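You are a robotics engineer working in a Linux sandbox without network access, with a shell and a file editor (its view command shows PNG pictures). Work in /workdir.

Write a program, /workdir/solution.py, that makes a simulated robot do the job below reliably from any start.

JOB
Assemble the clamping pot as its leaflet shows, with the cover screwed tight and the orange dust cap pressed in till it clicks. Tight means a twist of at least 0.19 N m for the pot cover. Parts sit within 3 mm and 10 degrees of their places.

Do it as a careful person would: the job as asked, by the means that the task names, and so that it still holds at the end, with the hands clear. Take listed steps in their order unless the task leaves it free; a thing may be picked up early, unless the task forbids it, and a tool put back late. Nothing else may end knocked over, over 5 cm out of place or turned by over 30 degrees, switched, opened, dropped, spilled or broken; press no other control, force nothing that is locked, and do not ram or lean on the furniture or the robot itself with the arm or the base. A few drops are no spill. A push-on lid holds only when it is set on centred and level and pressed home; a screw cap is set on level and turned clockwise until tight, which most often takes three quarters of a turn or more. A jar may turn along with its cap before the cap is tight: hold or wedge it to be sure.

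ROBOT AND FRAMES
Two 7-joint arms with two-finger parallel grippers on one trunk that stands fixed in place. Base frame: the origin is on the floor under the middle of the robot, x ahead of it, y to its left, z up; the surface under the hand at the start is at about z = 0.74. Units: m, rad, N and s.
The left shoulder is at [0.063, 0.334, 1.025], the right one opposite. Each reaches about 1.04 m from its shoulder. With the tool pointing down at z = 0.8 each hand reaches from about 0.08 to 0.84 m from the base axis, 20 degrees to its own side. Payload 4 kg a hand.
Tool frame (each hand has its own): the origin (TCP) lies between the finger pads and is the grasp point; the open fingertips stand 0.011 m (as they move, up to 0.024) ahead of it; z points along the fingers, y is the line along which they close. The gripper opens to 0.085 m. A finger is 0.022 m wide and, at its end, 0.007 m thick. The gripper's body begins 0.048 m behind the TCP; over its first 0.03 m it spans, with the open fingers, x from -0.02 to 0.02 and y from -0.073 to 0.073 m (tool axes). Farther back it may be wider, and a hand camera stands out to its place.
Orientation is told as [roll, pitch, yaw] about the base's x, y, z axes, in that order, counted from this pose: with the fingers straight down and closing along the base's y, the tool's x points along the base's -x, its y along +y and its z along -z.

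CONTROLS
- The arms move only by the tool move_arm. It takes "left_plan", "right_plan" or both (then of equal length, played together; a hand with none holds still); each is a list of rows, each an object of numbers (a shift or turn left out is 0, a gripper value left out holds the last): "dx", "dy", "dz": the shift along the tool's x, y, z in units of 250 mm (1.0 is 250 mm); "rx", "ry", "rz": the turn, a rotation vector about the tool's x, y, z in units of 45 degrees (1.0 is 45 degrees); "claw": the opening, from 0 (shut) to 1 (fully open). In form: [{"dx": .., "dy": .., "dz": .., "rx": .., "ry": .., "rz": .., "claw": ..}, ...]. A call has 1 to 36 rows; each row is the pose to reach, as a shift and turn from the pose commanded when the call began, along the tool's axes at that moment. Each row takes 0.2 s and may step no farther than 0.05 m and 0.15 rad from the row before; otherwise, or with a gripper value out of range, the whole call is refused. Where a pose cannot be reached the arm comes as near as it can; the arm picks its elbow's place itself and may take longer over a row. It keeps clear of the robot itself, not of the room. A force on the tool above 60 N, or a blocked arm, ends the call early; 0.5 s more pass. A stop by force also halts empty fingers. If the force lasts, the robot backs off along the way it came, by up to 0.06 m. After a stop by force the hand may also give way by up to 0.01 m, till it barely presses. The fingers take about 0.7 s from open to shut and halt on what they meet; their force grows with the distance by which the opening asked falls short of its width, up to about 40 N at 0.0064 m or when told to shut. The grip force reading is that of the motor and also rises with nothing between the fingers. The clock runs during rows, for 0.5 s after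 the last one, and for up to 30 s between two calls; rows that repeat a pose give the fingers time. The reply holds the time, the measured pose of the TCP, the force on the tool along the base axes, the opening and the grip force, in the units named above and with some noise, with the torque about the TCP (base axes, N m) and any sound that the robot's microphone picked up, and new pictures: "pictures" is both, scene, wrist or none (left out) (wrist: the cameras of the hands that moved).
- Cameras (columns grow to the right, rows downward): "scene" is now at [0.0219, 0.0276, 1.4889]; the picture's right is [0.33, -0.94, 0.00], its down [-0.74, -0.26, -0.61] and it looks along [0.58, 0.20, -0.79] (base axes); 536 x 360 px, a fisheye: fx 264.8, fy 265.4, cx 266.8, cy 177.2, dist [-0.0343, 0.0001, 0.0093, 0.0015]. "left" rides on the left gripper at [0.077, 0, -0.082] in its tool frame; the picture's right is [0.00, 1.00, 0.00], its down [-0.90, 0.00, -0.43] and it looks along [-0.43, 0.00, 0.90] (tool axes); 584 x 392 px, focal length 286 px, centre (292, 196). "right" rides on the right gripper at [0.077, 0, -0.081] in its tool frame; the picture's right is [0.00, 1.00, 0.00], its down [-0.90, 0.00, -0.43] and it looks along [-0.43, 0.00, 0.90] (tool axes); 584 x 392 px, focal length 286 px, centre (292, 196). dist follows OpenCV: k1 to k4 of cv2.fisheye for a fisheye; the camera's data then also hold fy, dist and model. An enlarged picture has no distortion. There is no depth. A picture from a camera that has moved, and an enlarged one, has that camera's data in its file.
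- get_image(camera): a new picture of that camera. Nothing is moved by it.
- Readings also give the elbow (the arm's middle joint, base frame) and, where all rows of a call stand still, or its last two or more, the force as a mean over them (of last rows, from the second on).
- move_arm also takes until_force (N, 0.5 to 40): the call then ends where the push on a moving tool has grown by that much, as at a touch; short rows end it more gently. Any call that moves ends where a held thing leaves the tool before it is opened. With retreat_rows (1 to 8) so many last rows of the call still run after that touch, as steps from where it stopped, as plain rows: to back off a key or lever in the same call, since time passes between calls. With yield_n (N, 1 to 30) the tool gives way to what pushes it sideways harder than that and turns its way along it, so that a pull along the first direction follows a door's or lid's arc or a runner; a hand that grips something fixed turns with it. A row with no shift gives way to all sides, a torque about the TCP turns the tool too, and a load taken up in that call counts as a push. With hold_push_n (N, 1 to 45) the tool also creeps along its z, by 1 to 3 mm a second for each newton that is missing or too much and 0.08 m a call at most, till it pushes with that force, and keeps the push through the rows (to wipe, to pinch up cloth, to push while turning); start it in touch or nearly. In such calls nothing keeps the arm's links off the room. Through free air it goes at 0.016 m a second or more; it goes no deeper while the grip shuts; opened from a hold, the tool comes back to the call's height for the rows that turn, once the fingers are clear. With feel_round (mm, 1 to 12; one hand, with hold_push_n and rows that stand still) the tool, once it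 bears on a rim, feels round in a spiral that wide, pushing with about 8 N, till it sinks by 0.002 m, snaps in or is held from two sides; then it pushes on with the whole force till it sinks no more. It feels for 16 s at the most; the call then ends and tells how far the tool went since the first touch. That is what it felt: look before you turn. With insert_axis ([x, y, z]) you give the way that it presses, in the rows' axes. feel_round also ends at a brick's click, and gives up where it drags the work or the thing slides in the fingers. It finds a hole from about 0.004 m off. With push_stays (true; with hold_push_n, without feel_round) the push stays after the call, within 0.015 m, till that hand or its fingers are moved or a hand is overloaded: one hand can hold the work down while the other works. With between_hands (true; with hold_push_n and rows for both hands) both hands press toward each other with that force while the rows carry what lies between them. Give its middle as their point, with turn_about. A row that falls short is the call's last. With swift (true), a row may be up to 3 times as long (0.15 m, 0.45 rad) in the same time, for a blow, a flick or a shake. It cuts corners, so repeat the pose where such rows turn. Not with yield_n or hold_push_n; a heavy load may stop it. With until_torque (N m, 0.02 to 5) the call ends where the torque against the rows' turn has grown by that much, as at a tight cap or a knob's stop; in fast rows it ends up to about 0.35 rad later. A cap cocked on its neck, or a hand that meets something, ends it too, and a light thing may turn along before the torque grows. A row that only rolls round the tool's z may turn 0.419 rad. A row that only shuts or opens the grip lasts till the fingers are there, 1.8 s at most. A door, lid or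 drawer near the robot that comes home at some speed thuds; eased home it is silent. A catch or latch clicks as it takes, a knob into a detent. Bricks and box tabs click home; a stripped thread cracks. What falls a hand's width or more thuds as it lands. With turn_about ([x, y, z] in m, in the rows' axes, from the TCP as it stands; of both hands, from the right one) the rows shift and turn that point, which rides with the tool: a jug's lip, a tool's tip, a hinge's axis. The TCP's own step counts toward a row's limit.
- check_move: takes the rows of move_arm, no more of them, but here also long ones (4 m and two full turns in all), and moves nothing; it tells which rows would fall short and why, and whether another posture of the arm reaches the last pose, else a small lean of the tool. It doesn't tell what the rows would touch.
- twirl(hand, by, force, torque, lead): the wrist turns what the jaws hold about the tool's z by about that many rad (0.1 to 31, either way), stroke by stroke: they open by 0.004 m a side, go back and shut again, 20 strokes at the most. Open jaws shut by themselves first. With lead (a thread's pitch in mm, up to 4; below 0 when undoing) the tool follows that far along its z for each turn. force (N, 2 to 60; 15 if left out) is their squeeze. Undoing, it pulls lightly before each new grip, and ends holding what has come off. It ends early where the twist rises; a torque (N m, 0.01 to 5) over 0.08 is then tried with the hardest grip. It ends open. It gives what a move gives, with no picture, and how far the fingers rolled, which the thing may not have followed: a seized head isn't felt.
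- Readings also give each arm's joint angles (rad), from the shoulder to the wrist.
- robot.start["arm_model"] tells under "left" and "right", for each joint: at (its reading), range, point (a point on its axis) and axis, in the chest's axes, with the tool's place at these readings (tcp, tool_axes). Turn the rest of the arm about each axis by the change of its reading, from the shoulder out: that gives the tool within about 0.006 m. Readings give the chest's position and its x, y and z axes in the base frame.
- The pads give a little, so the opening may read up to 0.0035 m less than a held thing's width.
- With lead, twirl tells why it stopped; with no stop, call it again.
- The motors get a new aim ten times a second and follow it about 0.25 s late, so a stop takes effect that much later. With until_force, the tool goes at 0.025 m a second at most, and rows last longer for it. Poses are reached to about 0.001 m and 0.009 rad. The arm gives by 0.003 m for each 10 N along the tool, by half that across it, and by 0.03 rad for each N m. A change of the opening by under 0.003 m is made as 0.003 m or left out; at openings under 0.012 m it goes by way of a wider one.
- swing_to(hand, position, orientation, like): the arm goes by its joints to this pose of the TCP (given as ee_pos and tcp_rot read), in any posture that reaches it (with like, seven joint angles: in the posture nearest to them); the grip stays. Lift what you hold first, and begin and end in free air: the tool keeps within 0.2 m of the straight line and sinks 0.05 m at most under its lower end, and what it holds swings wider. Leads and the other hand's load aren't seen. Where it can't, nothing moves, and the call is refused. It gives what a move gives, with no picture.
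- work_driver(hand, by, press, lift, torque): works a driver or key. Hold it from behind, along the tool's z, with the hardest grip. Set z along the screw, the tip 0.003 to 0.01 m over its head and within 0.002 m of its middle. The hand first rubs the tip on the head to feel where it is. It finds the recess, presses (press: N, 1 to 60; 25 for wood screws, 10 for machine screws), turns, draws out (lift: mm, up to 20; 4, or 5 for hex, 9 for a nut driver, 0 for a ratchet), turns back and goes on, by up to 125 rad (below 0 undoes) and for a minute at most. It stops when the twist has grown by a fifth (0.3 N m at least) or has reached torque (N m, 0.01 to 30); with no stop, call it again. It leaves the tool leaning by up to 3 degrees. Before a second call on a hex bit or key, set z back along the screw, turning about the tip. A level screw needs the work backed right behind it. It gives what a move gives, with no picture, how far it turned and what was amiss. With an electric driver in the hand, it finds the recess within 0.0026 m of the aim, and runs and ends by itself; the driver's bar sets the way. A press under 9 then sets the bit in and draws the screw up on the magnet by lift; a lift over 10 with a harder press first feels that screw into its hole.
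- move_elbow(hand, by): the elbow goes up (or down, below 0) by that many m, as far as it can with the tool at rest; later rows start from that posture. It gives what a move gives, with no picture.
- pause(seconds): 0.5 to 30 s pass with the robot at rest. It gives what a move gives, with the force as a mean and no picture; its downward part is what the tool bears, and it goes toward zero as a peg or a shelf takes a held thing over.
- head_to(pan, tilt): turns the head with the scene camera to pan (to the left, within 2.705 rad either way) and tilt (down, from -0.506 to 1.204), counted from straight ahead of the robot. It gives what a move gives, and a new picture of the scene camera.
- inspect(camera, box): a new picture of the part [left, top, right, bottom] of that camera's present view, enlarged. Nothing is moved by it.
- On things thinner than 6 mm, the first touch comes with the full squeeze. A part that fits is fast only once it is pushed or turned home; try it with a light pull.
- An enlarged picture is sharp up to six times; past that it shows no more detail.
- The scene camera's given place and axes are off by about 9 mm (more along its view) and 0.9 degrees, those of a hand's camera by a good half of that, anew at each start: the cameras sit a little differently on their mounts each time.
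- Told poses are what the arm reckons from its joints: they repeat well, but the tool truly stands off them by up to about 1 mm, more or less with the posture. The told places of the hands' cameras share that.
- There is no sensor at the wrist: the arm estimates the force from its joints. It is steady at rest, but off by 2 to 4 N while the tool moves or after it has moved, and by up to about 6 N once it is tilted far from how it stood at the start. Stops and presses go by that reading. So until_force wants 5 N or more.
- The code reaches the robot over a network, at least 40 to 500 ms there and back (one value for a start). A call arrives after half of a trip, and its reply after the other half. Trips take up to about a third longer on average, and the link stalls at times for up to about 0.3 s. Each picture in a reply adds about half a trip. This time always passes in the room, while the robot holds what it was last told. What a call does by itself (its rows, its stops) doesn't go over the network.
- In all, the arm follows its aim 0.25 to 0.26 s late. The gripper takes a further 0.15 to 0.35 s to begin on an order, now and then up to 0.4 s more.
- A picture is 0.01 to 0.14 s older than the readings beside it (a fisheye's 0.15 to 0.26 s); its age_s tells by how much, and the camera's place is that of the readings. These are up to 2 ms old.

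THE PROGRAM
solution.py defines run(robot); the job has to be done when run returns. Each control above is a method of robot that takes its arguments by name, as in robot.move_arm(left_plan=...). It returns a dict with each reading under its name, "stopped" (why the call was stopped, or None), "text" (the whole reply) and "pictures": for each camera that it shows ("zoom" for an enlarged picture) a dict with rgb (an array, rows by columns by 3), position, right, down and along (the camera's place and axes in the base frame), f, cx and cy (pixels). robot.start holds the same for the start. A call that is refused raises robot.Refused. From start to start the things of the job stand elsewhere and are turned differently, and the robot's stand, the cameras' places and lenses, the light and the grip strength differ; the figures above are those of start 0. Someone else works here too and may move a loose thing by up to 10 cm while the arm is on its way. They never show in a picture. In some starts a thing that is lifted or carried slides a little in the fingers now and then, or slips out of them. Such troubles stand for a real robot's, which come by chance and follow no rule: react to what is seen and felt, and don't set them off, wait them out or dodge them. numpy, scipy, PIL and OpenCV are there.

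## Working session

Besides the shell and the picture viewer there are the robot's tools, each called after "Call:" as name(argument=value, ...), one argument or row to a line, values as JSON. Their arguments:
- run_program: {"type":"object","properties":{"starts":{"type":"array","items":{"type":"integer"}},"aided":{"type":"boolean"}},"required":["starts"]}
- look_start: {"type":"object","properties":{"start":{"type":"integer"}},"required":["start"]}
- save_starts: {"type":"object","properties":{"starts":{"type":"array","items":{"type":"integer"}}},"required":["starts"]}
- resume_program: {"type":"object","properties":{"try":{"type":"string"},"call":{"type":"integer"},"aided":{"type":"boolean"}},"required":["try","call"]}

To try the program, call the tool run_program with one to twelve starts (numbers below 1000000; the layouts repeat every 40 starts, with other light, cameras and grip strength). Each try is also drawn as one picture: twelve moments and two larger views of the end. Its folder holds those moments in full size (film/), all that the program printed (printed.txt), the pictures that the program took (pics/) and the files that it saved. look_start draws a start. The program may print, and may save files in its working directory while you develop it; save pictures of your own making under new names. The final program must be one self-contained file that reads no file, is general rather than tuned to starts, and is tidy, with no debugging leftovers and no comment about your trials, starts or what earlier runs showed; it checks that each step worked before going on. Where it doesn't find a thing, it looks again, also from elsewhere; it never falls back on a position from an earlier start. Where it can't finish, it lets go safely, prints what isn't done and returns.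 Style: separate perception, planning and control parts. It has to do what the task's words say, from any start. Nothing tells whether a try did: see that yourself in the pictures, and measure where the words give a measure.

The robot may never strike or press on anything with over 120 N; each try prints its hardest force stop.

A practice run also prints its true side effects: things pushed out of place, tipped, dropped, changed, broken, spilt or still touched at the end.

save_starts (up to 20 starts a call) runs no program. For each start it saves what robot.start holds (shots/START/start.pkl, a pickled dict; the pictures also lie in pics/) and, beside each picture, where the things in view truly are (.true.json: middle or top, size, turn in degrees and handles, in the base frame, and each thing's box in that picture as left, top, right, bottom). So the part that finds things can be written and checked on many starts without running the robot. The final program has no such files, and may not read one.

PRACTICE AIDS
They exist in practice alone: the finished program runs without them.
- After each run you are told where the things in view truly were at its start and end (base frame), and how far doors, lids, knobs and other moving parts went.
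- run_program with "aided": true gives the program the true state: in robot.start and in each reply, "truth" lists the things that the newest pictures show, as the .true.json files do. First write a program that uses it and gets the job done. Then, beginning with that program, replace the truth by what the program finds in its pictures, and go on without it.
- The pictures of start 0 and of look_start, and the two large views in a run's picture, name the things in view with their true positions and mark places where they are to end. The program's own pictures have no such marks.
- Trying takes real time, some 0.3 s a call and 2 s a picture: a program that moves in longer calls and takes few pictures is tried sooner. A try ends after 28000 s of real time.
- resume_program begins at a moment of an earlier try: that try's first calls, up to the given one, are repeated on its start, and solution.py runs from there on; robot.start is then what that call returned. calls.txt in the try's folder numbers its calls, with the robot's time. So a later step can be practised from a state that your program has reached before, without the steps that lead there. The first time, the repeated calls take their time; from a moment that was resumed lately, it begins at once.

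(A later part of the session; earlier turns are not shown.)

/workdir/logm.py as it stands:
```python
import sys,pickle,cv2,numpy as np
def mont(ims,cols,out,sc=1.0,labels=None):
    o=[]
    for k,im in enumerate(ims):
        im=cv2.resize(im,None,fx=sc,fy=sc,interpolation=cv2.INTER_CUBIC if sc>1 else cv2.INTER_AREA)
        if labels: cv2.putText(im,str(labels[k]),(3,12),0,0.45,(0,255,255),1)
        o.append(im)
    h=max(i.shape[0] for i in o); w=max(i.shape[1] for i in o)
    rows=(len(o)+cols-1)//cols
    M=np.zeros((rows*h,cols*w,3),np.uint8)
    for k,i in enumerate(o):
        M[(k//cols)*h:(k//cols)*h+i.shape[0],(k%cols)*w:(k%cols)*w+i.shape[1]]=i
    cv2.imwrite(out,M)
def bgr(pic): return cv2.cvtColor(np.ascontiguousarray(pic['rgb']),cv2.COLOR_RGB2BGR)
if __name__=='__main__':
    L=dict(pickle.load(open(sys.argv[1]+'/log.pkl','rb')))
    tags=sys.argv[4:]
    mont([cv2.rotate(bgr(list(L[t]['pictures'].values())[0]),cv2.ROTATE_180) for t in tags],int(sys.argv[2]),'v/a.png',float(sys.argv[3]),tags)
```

View /workdir/v/a.png

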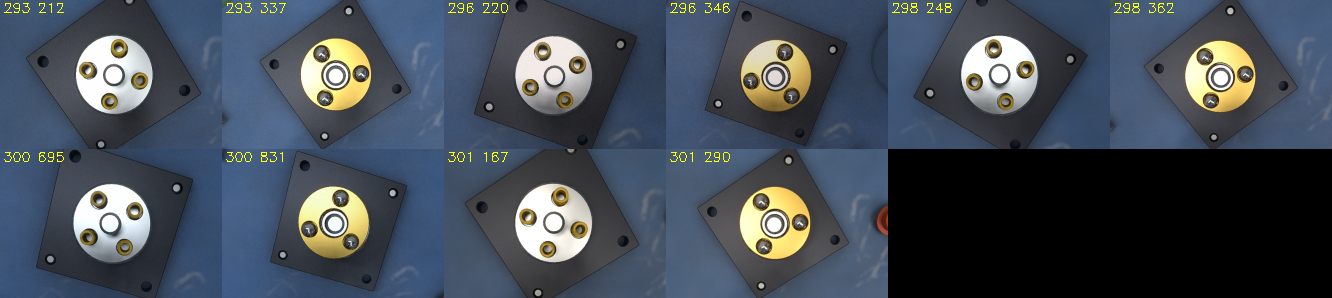

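View /workdir/runs/075_start300/film.png

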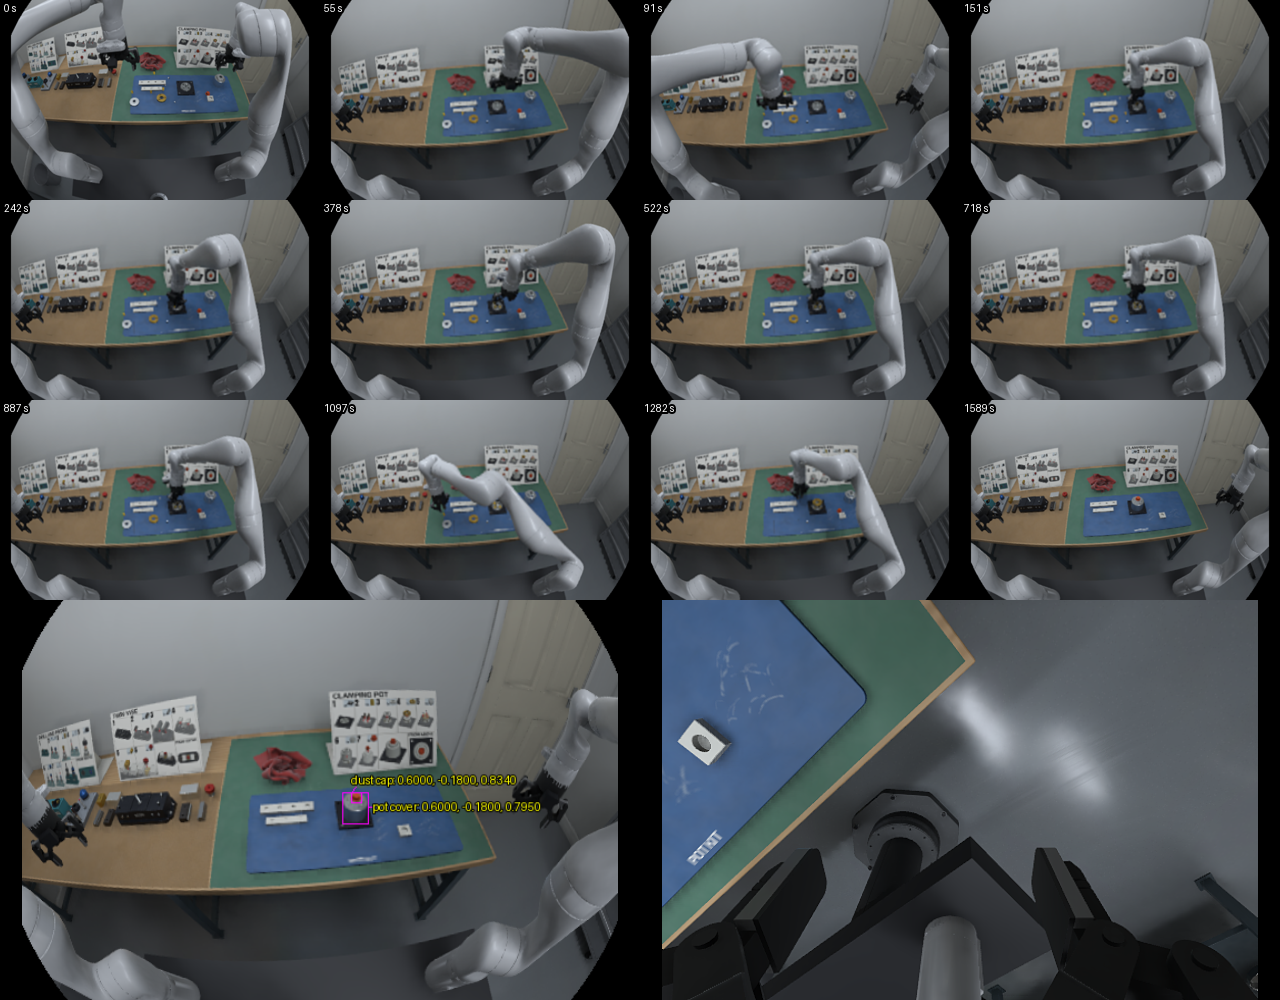

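```bash
cd /workdir && cat src/50_job.py
```

```text
# ======================================================================================
# The job
# ======================================================================================

# Where the hands' cameras look for parts, in the base's axes: first over the board, then round it.
NEAR_SPOTS = [(0.06, -0.2), (-0.11, -0.2), (-0.03, 0.0), (-0.11, 0.23), (0.07, 0.23)]
FAR_SPOTS = [(0.17, 0.2), (0.05, 0.4), (-0.12, 0.4), (-0.2, 0.2), (-0.2, -0.1), (-0.05, -0.36), (0.12, -0.05)]
# Where they look, from low down and in which direction, for a ball that has rolled under something.
LOW_SPOTS = [(0.19, 0.24, 0), (0.19, 0.17, 0.3), (0.2, 0.3, -0.5), (0.2, 0.1, 0.5), (0.2, 0.22, 0.4), (0.22, 0.37, 0)]
SAFE_HEIGHT = TABLE_TOP + 0.09
TIGHT_TORQUE = 0.35


class Job:
    """Assembles the pot step by step, checking each step by touch and by eye."""

    def __init__(self, robot):
        self.robot = robot
        self.arms = [Arm(robot, "right"), Arm(robot, "left")]
        self.arm, self.bench = self.arms[0], None
        self.load, self.pot_unchecked = None, False

    # ---- Getting about

    def use(self, arm):
        """Makes an arm the working one; the other goes out of the way."""
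        if arm is not self.arm:
            self.withdraw()
            self.arm = arm

    def withdraw(self):
        if not self.arm.parked:
            if self.bench:
                self.travel(self.arm.rest, FULL_OPENING)
            self.arm.park()

    def outline(self, width):
        """Points on the working hand and on what it holds."""
        points = hand_points(round(width, 3), round(width, 3))
        return points if self.load is None else np.vstack([points, self.load.pose.apply(self.load.part.surface)])

    def travel(self, goal, width=None):
        """Takes the working hand to a pose over the top of everything known."""
        arm, solids = self.arm, self.bench.solids()
        points = np.vstack([self.outline(arm.width), self.outline(width or arm.width)])
        step, above = (0.025, 0.012) if self.load or gap(arm.aim.p, goal.p) < 0.1 else (0.038, 0.05)
        arm.follow(plan_route(arm.reach, solids, arm.aim, goal, points, step, above), width)

    # ---- Looking

    def view(self, point, field, distance, yaw=None, slant=0.25, pitch=0.25):
        """Takes the working hand's camera over a point and returns its picture."""
        yaw = self.arm.reach.azimuth(point) + np.pi if yaw is None else yaw
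        tool = plan_view(self.arm, self.bench.solids(), point, distance, yaw, slant, pitch)
        if tool is None:
            raise Setback(f"the {self.arm.side} camera can't be brought over {np.round(point, 2)}")
        self.travel(tool, FULL_OPENING)
        return self.arm.look(point, field)

    def nearest_arm(self, point):
        return min(self.arms, key=lambda arm: gap(arm.reach.shoulder, point) + 0.04 * arm.parked)

    def survey(self, point):
        """Takes a wide look at the loose parts round a point."""
        self.use(self.nearest_arm(point))
        view = self.view(np.r_[point[:2], BOARD_TOP], 0.40, 0.35, yaw=np.pi)
        self.bench.update(view)
        return view

    def look_down(self, point, part):
        """Takes a close look from straight above; returns it with the parts of a kind that it shows."""
        view = self.view(point, 0.18, 0.2 + part.half_height)
        fresh = self.bench.update(view, point[2] - part.half_height)
        return view, sorted((seen for seen in fresh if seen.part is part), key=lambda seen: gap(seen.pose.p, point))

    def look_under(self, point, yaw):
        """Looks from low down for a ball that is hidden from above, and returns it or None."""
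        plan = plan_low_view(self.arms, self.bench.solids(), point, yaw)
        if plan is None:
            return None
        self.use(plan[0])
        self.travel(plan[1], FULL_OPENING)
        seen = find_tucked_ball(self.arm.look(point, 0.2), self.bench, point)
        return seen and find_tucked_ball(self.arm.look(seen.pose.p, 0.09), self.bench, seen.pose.p)

    def search(self, part):
        """The loose parts of a kind, looked for all over the bench if none is known."""
        base = self.bench.base
        spots = [base.apply([*spot, 0]) for spot in NEAR_SPOTS + FAR_SPOTS]
        low_spots = [(base.apply([x, y, 0]), base.yaw + yaw) for x, y, yaw in LOW_SPOTS if part is BALL]
        while not any(seen.part is part for seen in self.bench.loose):
            if spots:
                with suppress(Setback):
                    self.survey(spots.pop(0))
            elif low_spots:
                self.uncover(*low_spots.pop(0))
            else:
                raise Unfinished(f"no loose {part.name} is to be found")
        return [seen for seen in self.bench.loose if seen.part is part]

    # ---- Getting ready

    def prepare(self):
        """Finds the board, sets both hands' cameras right on the base and looks over the parts."""
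        for arm in self.arms:
            arm.park()
        for pan, tilt in [(-0.1, 0.85), (0.3, 0.85), (-0.5, 0.85), (0.0, 0.6), (0.0, 1.1), (0.8, 0.8), (-0.9, 0.8)]:
            picture = self.robot.head_to(pan=pan, tilt=tilt)["pictures"]["scene"]
            scene = View(picture, colour_gains(picture["rgb"]))
            rough = find_board(scene)
            if rough:
                break
        else:
            raise Unfinished("the board is not to be found")
        self.bench = Bench(rough, find_leaflet(scene, rough))
        bases, views = [], []
        for arm in self.arms:
            bases.append(self.attempt(lambda: self.calibrate(arm)))
            self.bench.base = Pose(bases[0].p, self.bench.base.R)
            arm.offset = bases[-1].p - bases[0].p
            arm.aim = arm.pose
            for spot in NEAR_SPOTS:
                if (spot[1] > 0) == (arm.side == "left"):
                    views.append(self.attempt(lambda: self.survey(self.bench.base.apply([*spot, 0]))))
        self.bench.base, _ = fit_pose(views, BOARD, self.bench.base, [0, 0, 0, 0, 0, 0.03], 6 * MM)

    def calibrate(self, arm):
        """Corrects an arm's camera and returns where that arm finds the base."""
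        self.use(arm)
        arm.skew, views, poses = Pose(), [], []
        boss = self.bench.base.p + UP * 22 * MM
        arm.gains = arm.gains * gains_by_board(self.view(boss, 0.4, 0.28), self.bench.base)
        for field, distance, twist, slant, pitch in [(0.3, 0.28, 0, 0.25, 0.25), (0.2, 0.2, 0, 0.25, 0.25),
                                                     (0.18, 0.19, -1.9, 0.45, 0), (0.18, 0.18, 0, 0.45, 0),
                                                     (0.18, 0.19, 1.9, 0.45, 0)]:
            view = self.view(boss, field, distance, arm.reach.azimuth(boss) + np.pi + twist, slant, pitch)
            pose = find_base(view, self.bench.base)
            if pose:
                boss = boss if views else view.along_ray(pose.p + UP * 22 * MM, boss[2])
                views.append(view)
                poses.append(pose)
        if len(views) < 4:
            raise Setback("the base is not seen clearly")
        arm.skew, base, quality = calibrate(views, poses)
        if quality < 0.6:
            raise Setback("the views of the base disagree")
        return base

    # ---- Moving one part

    def bring(self, part, seat):
        """Makes one move towards a loose part's being in a seat."""
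        known = sorted(self.search(part), key=lambda seen: (seen.lies, gap(seen.pose.p, seat.p)))
        moves = (plan_next_move(self.bench, self.arms, seen, seat) for seen in known)
        move = next(filter(None, moves), None)
        seen = move.seen if move and move.seen.part is part else known[0]
        self.use(move.arm if move else self.nearest_arm(seen.pose.p))
        from_above, found = self.look_down(seen.pose.p, part)
        if not found:
            self.bench.loose = [other for other in self.bench.loose if other is not seen]
            self.bench.blanks.append(seen.pose.p)
            self.survey(seen.pose.p)
            raise Setback(f"the {part.name} is no longer where it was")
        if gap(found[0].pose.p, seen.pose.p) > 0.03:
            from_above, found = self.look_down(found[0].pose.p, part)
        seen = found[0] if found else seen
        self.bench.clutter = find_clutter(from_above, self.bench, seen)
        move = self.close_in(seen, seat, from_above)
        if move.opening:
            self.take(move)
            self.put(move)
        else:
            self.push(move)

    def close_in(self, seen, seat, from_above):
        """Hovers over the part to be moved next until a look from there confirms the plan."""
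        move = None
        for _ in range(4):
            move = move or plan_next_move(self.bench, self.arms, seen, seat)
            if move is None and self.bench.clutter:
                self.bench.clutter = []
                continue
            if move is None:
                raise Setback(f"there is no way to take the {seen.part.name}")
            if move.arm is not self.arm:
                self.use(move.arm)
                from_above = self.view(move.seen.pose.p, 0.18, 0.2 + move.seen.part.half_height)
            part, points = move.seen.part, hand_points(move.opening, move.opening)
            self.travel(raised_clear(self.bench.solids(), move.pick, points, 0.02, 0.04), move.opening)
            close_up = self.arm.look(move.seen.pose.p + UP * 0.6 * part.half_height, 0.045 + 3 * part.radius)
            measured = measure(from_above, close_up, self.bench, move.seen)
            half_hidden = self.bench.misses_like(move.pick) > 1 and gap(measured.pose.p, move.seen.pose.p) < 2 * MM
            if measured.quality < (0.1 if half_hidden else 0.35):
                self.bench.misses.append(move.pick)
                raise Setback(f"the {part.name} doesn't look as it did from above")
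            move.seen.pose = measured.pose
            earlier, move = move, move.replan()
            move = move and move._replace(final=earlier.final)
            if move and angle_between(move.pick.R, earlier.pick.R) < 0.4 and gap(move.pick.p, earlier.pick.p) < 0.012:
                return move
        raise Setback(f"no steady plan to take the {seen.part.name}")

    def uncover(self, point, yaw):
        """If a ball lies under a fold of cloth near a point, sweeps it out with the fold and lays that back."""
        seen = self.look_under(point, yaw)
        plan = seen and plan_uncovering(self.bench, self.arms, seen.pose.p, yaw)
        if not plan:
            return
        arm, (pinch, *way) = plan
        self.use(arm)
        self.travel(pinch.raised(0.06), CLOTH_OPENING)
        with suppress(Setback):
            arm.feel_to(pinch.p[2], 3 * MM, 8)
            arm.shut_slowly()
            for pose in way:
                if arm.play(between(arm.reach, arm.aim, pose, 4 * MM), until_force=12):
                    break
        arm.set_fingers(CLOTH_OPENING / 2)
        arm.rise(0.05)
        if not self.look_down(seen.pose.p - 0.035 * heading(yaw), BALL)[1]:
            raise Setback("the ball doesn't show in front of the cloth")

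    def descend(self, move):
        """Brings the fingers, opened for a move, down beside its part."""
        arm, part, tool = self.arm, move.seen.part, move.pick
        above = raised_clear(self.bench.solids(), tool, hand_points(move.opening, part.grip), 8 * MM, 0.008)
        self.bench.misses.append(move.pick)
        arm.go(above.at_height(arm.aim.p[2]), width=move.opening)
        arm.go(above)
        arm.home_in(above)
        arm.feel_to(tool.p[2], 2 * MM, 7)
        if arm.pose.p[2] > tool.p[2] + 2 * MM:
            raise Setback(f"the fingers met something over the {part.name}")

    def push(self, move):
        """Slowly pushes the part of a move ahead of the shut fingertips."""
        arm = self.arm
        self.descend(move)
        blocked = arm.play(between(arm.reach, arm.aim, move.place, 3 * MM), until_force=10)
        move.seen.pose = move.goal.shifted((arm.pose.p - move.place.p) * [1, 1, 0])
        if blocked:
            raise Setback(f"the {move.seen.part.name} can't be pushed on")
        arm.rise(0.03)

    def take(self, move):
        """Grips the part of a move and lifts it clear."""
        arm, part = self.arm, move.seen.part
        self.descend(move)
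        arm.set_fingers(0.0)
        closed_to, held = arm.width, between_pads(arm.pose.inverse() @ move.seen.pose)
        if abs(closed_to - part.grip) > 3 * MM:
            arm.set_fingers(move.opening)
            raise Setback(f"the fingers closed to {closed_to / MM:.0f} mm on the {part.name}")
        self.bench.remove(move.seen)
        self.bench.misses = []
        self.load = Sighting(part, held)
        self.lift(0.015)

    def lift(self, by):
        """Lifts the load, but lets it go if it holds fast."""
        part = self.load.part
        if self.arm.feel_to(self.arm.aim.p[2] + by, 4 * MM, 12):
            self.let_go()
            raise Setback(f"the {part.name} holds fast")

    def put(self, move):
        """Carries the held part to the goal of a move and lets it go there."""
        part = self.load.part
        self.pot_unchecked |= move.final
        for _ in range(3):
            place = self.hover_over(move.goal, move.place)
            if self.lower_to(place, feel_round=move.final and part is not BALL) or not move.final:
                break
            self.lift(0.012)
        else:
            raise Setback(f"the {part.name} doesn't go into its place")
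        self.let_go()

    def hover_over(self, goal, place):
        """Holds the load just over its goal, as it now sits in the fingers; returns where the tool must go."""
        arm, part, solids = self.arm, self.load.part, self.bench.solids()
        place = tool_for(goal, place, self.load.pose, part)
        self.travel(raised_clear(solids, place, self.outline(part.grip), 0.014, 0.008))
        for _ in range(3):
            if arm.width < part.grip - 4 * MM:
                raise Setback(f"the {part.name} slipped out of the fingers")
            view = arm.look((arm.pose @ self.load.pose).p + UP * 0.5 * part.half_height, 0.035 + 3 * part.radius)
            held, quality = measure_in_hand(view, part, arm.pose, self.load.pose)
            slid = np.linalg.norm(held.p - self.load.pose.p) + 0.02 * angle_between(held.R, self.load.pose.R)
            if quality > 0.35:
                self.load.pose = held
            place = tool_for(goal, place, self.load.pose, part)
            above = raised_clear(solids, place, self.outline(part.grip), 0.008, 0.005)
            if slid < 1.5 * MM or quality <= 0.35:
                break
            self.travel(above.raised(0.003))
        arm.home_in(above)
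        return place

    def lower_to(self, place, feel_round):
        """Lowers the load until it rests. Returns whether it got as deep as it should."""
        arm, part, z = self.arm, self.load.part, place.p[2]
        if arm.aim.p[2] > z + 0.02 and not arm.feel_to(z + 0.0125, 3 * MM, 7):
            arm.home_in(place.raised(0.0125))
        beyond = 0.0 if part is BALL else 3 * MM
        arm.feel_to(z - beyond, 1.2 * MM, 6)
        if arm.pose.p[2] > z + 2.5 * MM and feel_round:
            arm.play([arm.aim] * 2, hold_push_n=8, feel_round=4)
            arm.aim = arm.pose
            arm.feel_to(z - beyond, 1.2 * MM, 6)
        return arm.pose.p[2] < z + 2.5 * MM

    def let_go(self):
        """Opens the fingers a little and draws them off the part."""
        arm, part = self.arm, self.load.part
        self.bench.loose.append(Sighting(part, arm.pose @ self.load.pose))
        self.load = None
        arm.set_fingers(parting_width(part))
        arm.rise(0.03, step=0.006)

    def recover(self):
        """After a setback: puts down what is still held, or looks where it fell, and frees the hand."""
        arm = self.arm
        if self.load and arm.width > self.load.part.grip - 4 * MM:
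            held = Sighting(self.load.part, arm.pose @ self.load.pose)
            self.lower_to(self.hover_over(plan_put_down(self.bench, arm, held), arm.aim), feel_round=False)
            self.let_go()
        elif self.load:
            self.load = None
            arm.rise(0.03)
            self.survey(arm.pose.p)
        elif not arm.parked and arm.aim.p[2] < SAFE_HEIGHT + 0.03:
            arm.rise(0.04)

    def attempt(self, step, tries=4):
        """Runs a step, and runs it again after a setback."""
        for _ in range(tries):
            try:
                return step()
            except Setback as setback:
                reason = str(setback)
                print(f"Setback: {reason}")
                with suppress(Setback):
                    self.recover()
                if isinstance(setback, Cramped) and not self.load:
                    with suppress(Setback):
                        self.withdraw()
        raise Unfinished(reason)

    # ---- The steps of the leaflet

    def empty_seats(self, part, seats):
        """Looks into the pot and returns the seats in which no such part sits as it should."""
        self.bench.fitted = [seen for seen in self.bench.fitted if seen.part is not part]
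        _, found = self.look_down(np.mean([seat.p for seat in seats], axis=0), part)
        empty = []
        for seat in seats:
            sitting = [seen for seen in found if sits_in(seen, seat)]
            if sitting:
                self.bench.note_fitted(sitting[0], seat)
            else:
                empty.append(seat)
        self.pot_unchecked = False
        return empty

    def fit(self, part, seats, drop=0.0):
        """Fills seats with parts of one kind, each let go from `drop` above its seat."""
        empty, pot = list(seats), self.bench.base.p

        def advance():
            in_pot = any(seen.part is part and gap(seen.pose.p, pot) < 0.035 for seen in self.bench.loose)
            if in_pot or self.pot_unchecked:
                empty[:] = self.empty_seats(part, seats)
            if empty:
                self.bring(part, empty[0].raised(drop))

        for _ in range(5 * len(seats) + 4):
            self.attempt(advance, tries=8)
            if not empty:
                return
        raise Unfinished(f"the {part.name} doesn't stay in its place")

    def fit_springs(self):
        self.fit(SPRING, [self.bench.base @ seat for seat in SPRING_SEATS])

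    def fit_piston(self):
        self.fit(PISTON, [self.bench.base @ PISTON_SEAT])

    def fit_cage(self):
        self.fit(CAGE, [self.bench.base @ CAGE_SEAT])

    def fit_balls(self):
        cage = next(seen.pose for seen in self.bench.fitted if seen.part is CAGE)
        self.fit(BALL, [cage @ seat for seat in BALL_SEATS], drop=5 * MM)

    def screw_on_cover(self):
        self.fit(COVER, [self.bench.base @ COVER_SET_ON])
        self.attempt(self.tighten)

    def stand_over(self, tips, width):
        """Brings the upright hand's fingertips to a point on the pot's axis, from above."""
        self.use(min(self.arms, key=lambda arm: max(gap(arm.reach.shoulder, tips), 0.68) + 0.005 * arm.parked))
        tool = Pose(tips + UP * tip_ahead(width), attitude(self.arm.reach.azimuth(tips) + np.pi))
        self.travel(tool.raised(0.025), width + 0.014 * (width > 0))
        self.arm.home_in(tool.raised(0.016))
        self.arm.feel_to(tool.p[2], 2 * MM, 7)

    def height_over(self, part, seat):
        """Draws the hand off a part and looks how high that stands over its seat."""
        self.arm.rise(0.03)
        self.arm.set_fingers(FULL_OPENING)
        return height_over(self.arm.look(seat.p + UP * 0.7 * part.half_height, 0.035 + 3 * part.radius), part, seat)

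    def tighten(self):
        """Turns the cover, which is set on, until it is tight; a cocked one is turned back."""
        seat, tips = self.bench.base @ COVER_SEAT, self.bench.base.apply(COVER_SET_ON.p + UP * 24 * MM)
        self.stand_over(tips, COVER.grip)
        rolled = self.arm.twirl(36.0, TIGHT_TORQUE)
        self.arm.set_fingers(COVER.grip + 0.014)
        height = self.height_over(COVER, seat)
        if rolled is None:
            raise Setback("the cover doesn't get tight")
        if rolled < 4 * np.pi if height is None else height > 2.5 * MM:
            self.stand_over(tips, COVER.grip)
            self.arm.twirl(-rolled - 1.0, 2 * TIGHT_TORQUE)
            self.arm.set_fingers(COVER.grip + 0.014)
            raise Setback("the cover jams before it is down")
        next(seen for seen in self.bench.fitted if seen.part is COVER).pose = seat

    def press_in_cap(self):
        for arm in self.arms:
            arm.heard = ""
        self.fit(CAP, [self.bench.base @ CAP_SET_IN])
        self.attempt(self.press)

    def press(self):
        """Presses the dust cap, which is set in, with the shut fingertips until it clicks."""
        seat = self.bench.base @ CAP_SEAT
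        self.stand_over(seat.p + UP * (CAP.half_height + 3 * MM), 0.0)
        self.arm.play(between(self.arm.reach, self.arm.aim, self.arm.aim.raised(-0.022), 0.7 * MM), until_force=22)
        self.arm.go(self.arm.aim.at_height(self.arm.pose.p[2] + 3 * MM))
        height = self.height_over(CAP, seat)
        if not any("snap" in arm.heard for arm in self.arms) and (height is None or height > 0.6 * MM):
            raise Setback("the dust cap doesn't click in")

    def finish(self):
        """Leaves nothing in the hands, and the hands clear of the work."""
        with suppress(Setback):
            self.recover()
        with suppress(Setback):
            self.withdraw()


def run(robot):
    job = Job(robot)
    steps = [
        ("find the base on its board", job.prepare),
        ("put the four springs into the base", job.fit_springs),
        ("put the piston on the post", job.fit_piston),
        ("put the cage on the piston", job.fit_cage),
        ("put the three balls into the cage", job.fit_balls),
        ("screw the cover tight", job.screw_on_cover),
        ("press the dust cap in", job.press_in_cap),
    ]
    try:
        while steps:
            steps[0][1]()
            print(f"Done: {steps.pop(0)[0]}.")
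    except (Unfinished, Setback) as reason:
        print(f"Not done: {'; '.join(name for name, _ in steps)} ({reason}).")
    job.finish()
```

```bash
cd /workdir && cat dev/chk.py; ls runs/075_start298/pics | head -100 | tr '\n' ' '; echo; ls runs/075_start300/pics | wc -l; ls runs/075_start300/pics | grep png | tr '\n' ' '
```

```text
"""python dev/chk.py RUN start:x:y ... : the last look at the springs and at the balls"""
import sys,glob,json,cv2,numpy as np
sys.path.insert(0,'/workdir')
from logm import mont
ims=[];lab=[]
for a in sys.argv[2:]:
    s,x,y=a.split(':'); base=np.array([float(x),float(y),.79]); sp=[];ba=[]
    for f in sorted(glob.glob('/workdir/runs/%03d_start%s/pics/*_zoom.json'%(int(sys.argv[1]),s))):
        d=json.load(open(f)); v=base-np.array(d['position'])
        if np.hypot(*v[:2])<.012 and int(f[-13:-10])>60:
            if abs(-v[2]-.193)<.0035: sp.append(f)
            if abs(-v[2]-.220)<.0035: ba.append(f)
    for f in sp[-1:]+ba[-1:]: ims.append(cv2.imread(f[:-4]+'png')); lab.append(f'{s} '+f[-13:-10])
mont(ims,6,'/workdir/v/a.png',.38,lab)
000_left.json 000_left.png 000_right.json 000_right.png 000_scene.json 000_scene.png 005_scene.json 005_scene.png 007_zoom.json 007_zoom.png 010_zoom.json 010_zoom.png 012_zoom.json 012_zoom.png 015_zoom.json 015_zoom.png 017_zoom.json 017_zoom.png 020_zoom.json 020_zoom.png 023_zoom.json 023_zoom.png 025_zoom.json 025_zoom.png 028_zoom.json 028_zoom.png 034_zoom.json 034_zoom.png 036_zoom.json 036_zoom.png 038_zoom.json 038_zoom.png 041_zoom.json 041_zoom.png 043_zoom.json 043_zoom.png 046_zoom.json 046_zoom.png 048_zoom.json 048_zoom.png 051_zoom.json 051_zoom.png 053_zoom.json 053_zoom.png 056_zoom.json 056_zoom.png 068_zoom.json 068_zoom.png 070_zoom.json 070_zoom.png 085_zoom.json 085_zoom.png 088_zoom.json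 088_zoom.png 090_zoom.json 090_zoom.png 100_zoom.json 100_zoom.png 115_zoom.json 115_zoom.png 117_zoom.json 117_zoom.png 120_zoom.json 120_zoom.png 131_zoom.json 131_zoom.png 143_zoom.json 143_zoom.png 145_zoom.json 145_zoom.png 147_zoom.json 147_zoom.png 158_zoom.json 158_zoom.png 171_zoom.json 171_zoom.png 173_zoom.json 173_zoom.png 176_zoom.json 176_zoom.png 186_zoom.json 186_zoom.png 195_zoom.json 195_zoom.png 198_zoom.json 198_zoom.png 210_zoom.json 210_zoom.png 220_zoom.json 220_zoom.png 222_zoom.json 222_zoom.png 233_zoom.json 233_zoom.png 235_zoom.json 235_zoom.png 248_zoom.json 248_zoom.png 252_zoom.json 252_zoom.png 
304
000_left.png 000_right.png 000_scene.png 005_scene.png 007_zoom.png 010_zoom.png 012_zoom.png 015_zoom.png 017_zoom.png 020_zoom.png 023_zoom.png 025_zoom.png 028_zoom.png 034_zoom.png 036_zoom.png 039_zoom.png 042_zoom.png 044_zoom.png 047_zoom.png 050_zoom.png 052_zoom.png 058_zoom.png 060_zoom.png 064_zoom.png 067_zoom.png 069_zoom.png 080_zoom.png 095_zoom.png 098_zoom.png 100_zoom.png 112_zoom.png 127_zoom.png 129_zoom.png 131_zoom.png 143_zoom.png 155_zoom.png 157_zoom.png 160_zoom.png 171_zoom.png 183_zoom.png 185_zoom.png 187_zoom.png 198_zoom.png 213_zoom.png 216_zoom.png 218_zoom.png 225_zoom.png 239_zoom.png 241_zoom.png 243_zoom.png 252_zoom.png 266_zoom.png 268_zoom.png 270_zoom.png 281_zoom.png 294_zoom.png 297_zoom.png 299_zoom.png 309_zoom.png 320_zoom.png 322_zoom.png 324_zoom.png 332_zoom.png 345_zoom.png 348_zoom.png 350_zoom.png 360_zoom.png 373_zoom.png 375_zoom.png 377_zoom.png 388_zoom.png 399_zoom.png 401_zoom.png 403_zoom.png 414_zoom.png 426_zoom.png 429_zoom.png 431_zoom.png 441_zoom.png 453_zoom.png 455_zoom.png 457_zoom.png 467_zoom.png 481_zoom.png 483_zoom.png 485_zoom.png 495_zoom.png 509_zoom.png 511_zoom.png 513_zoom.png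 523_zoom.png 536_zoom.png 538_zoom.png 540_zoom.png 550_zoom.png 561_zoom.png 563_zoom.png 565_zoom.png 575_zoom.png 587_zoom.png 589_zoom.png 591_zoom.png 599_zoom.png 610_zoom.png 612_zoom.png 615_zoom.png 625_zoom.png 637_zoom.png 639_zoom.png 641_zoom.png 652_zoom.png 667_zoom.png 669_zoom.png 671_zoom.png 682_zoom.png 695_zoom.png 697_zoom.png 699_zoom.png 711_zoom.png 713_zoom.png 715_zoom.png 719_zoom.png 723_zoom.png 725_zoom.png 735_zoom.png 745_zoom.png 747_zoom.png 749_zoom.png 759_zoom.png 767_zoom.png 769_zoom.png 771_zoom.png 782_zoom.png 790_zoom.png 792_zoom.png 794_zoom.png 803_zoom.png 811_zoom.png 813_zoom.png 815_zoom.png 823_zoom.png 831_zoom.png 833_zoom.png 835_zoom.png 845_zoom.png 858_zoom.png 871_zoom.png 873_zoom.png 875_zoom.png 885_zoom.png 893_zoom.png 903_zoom.png 
```

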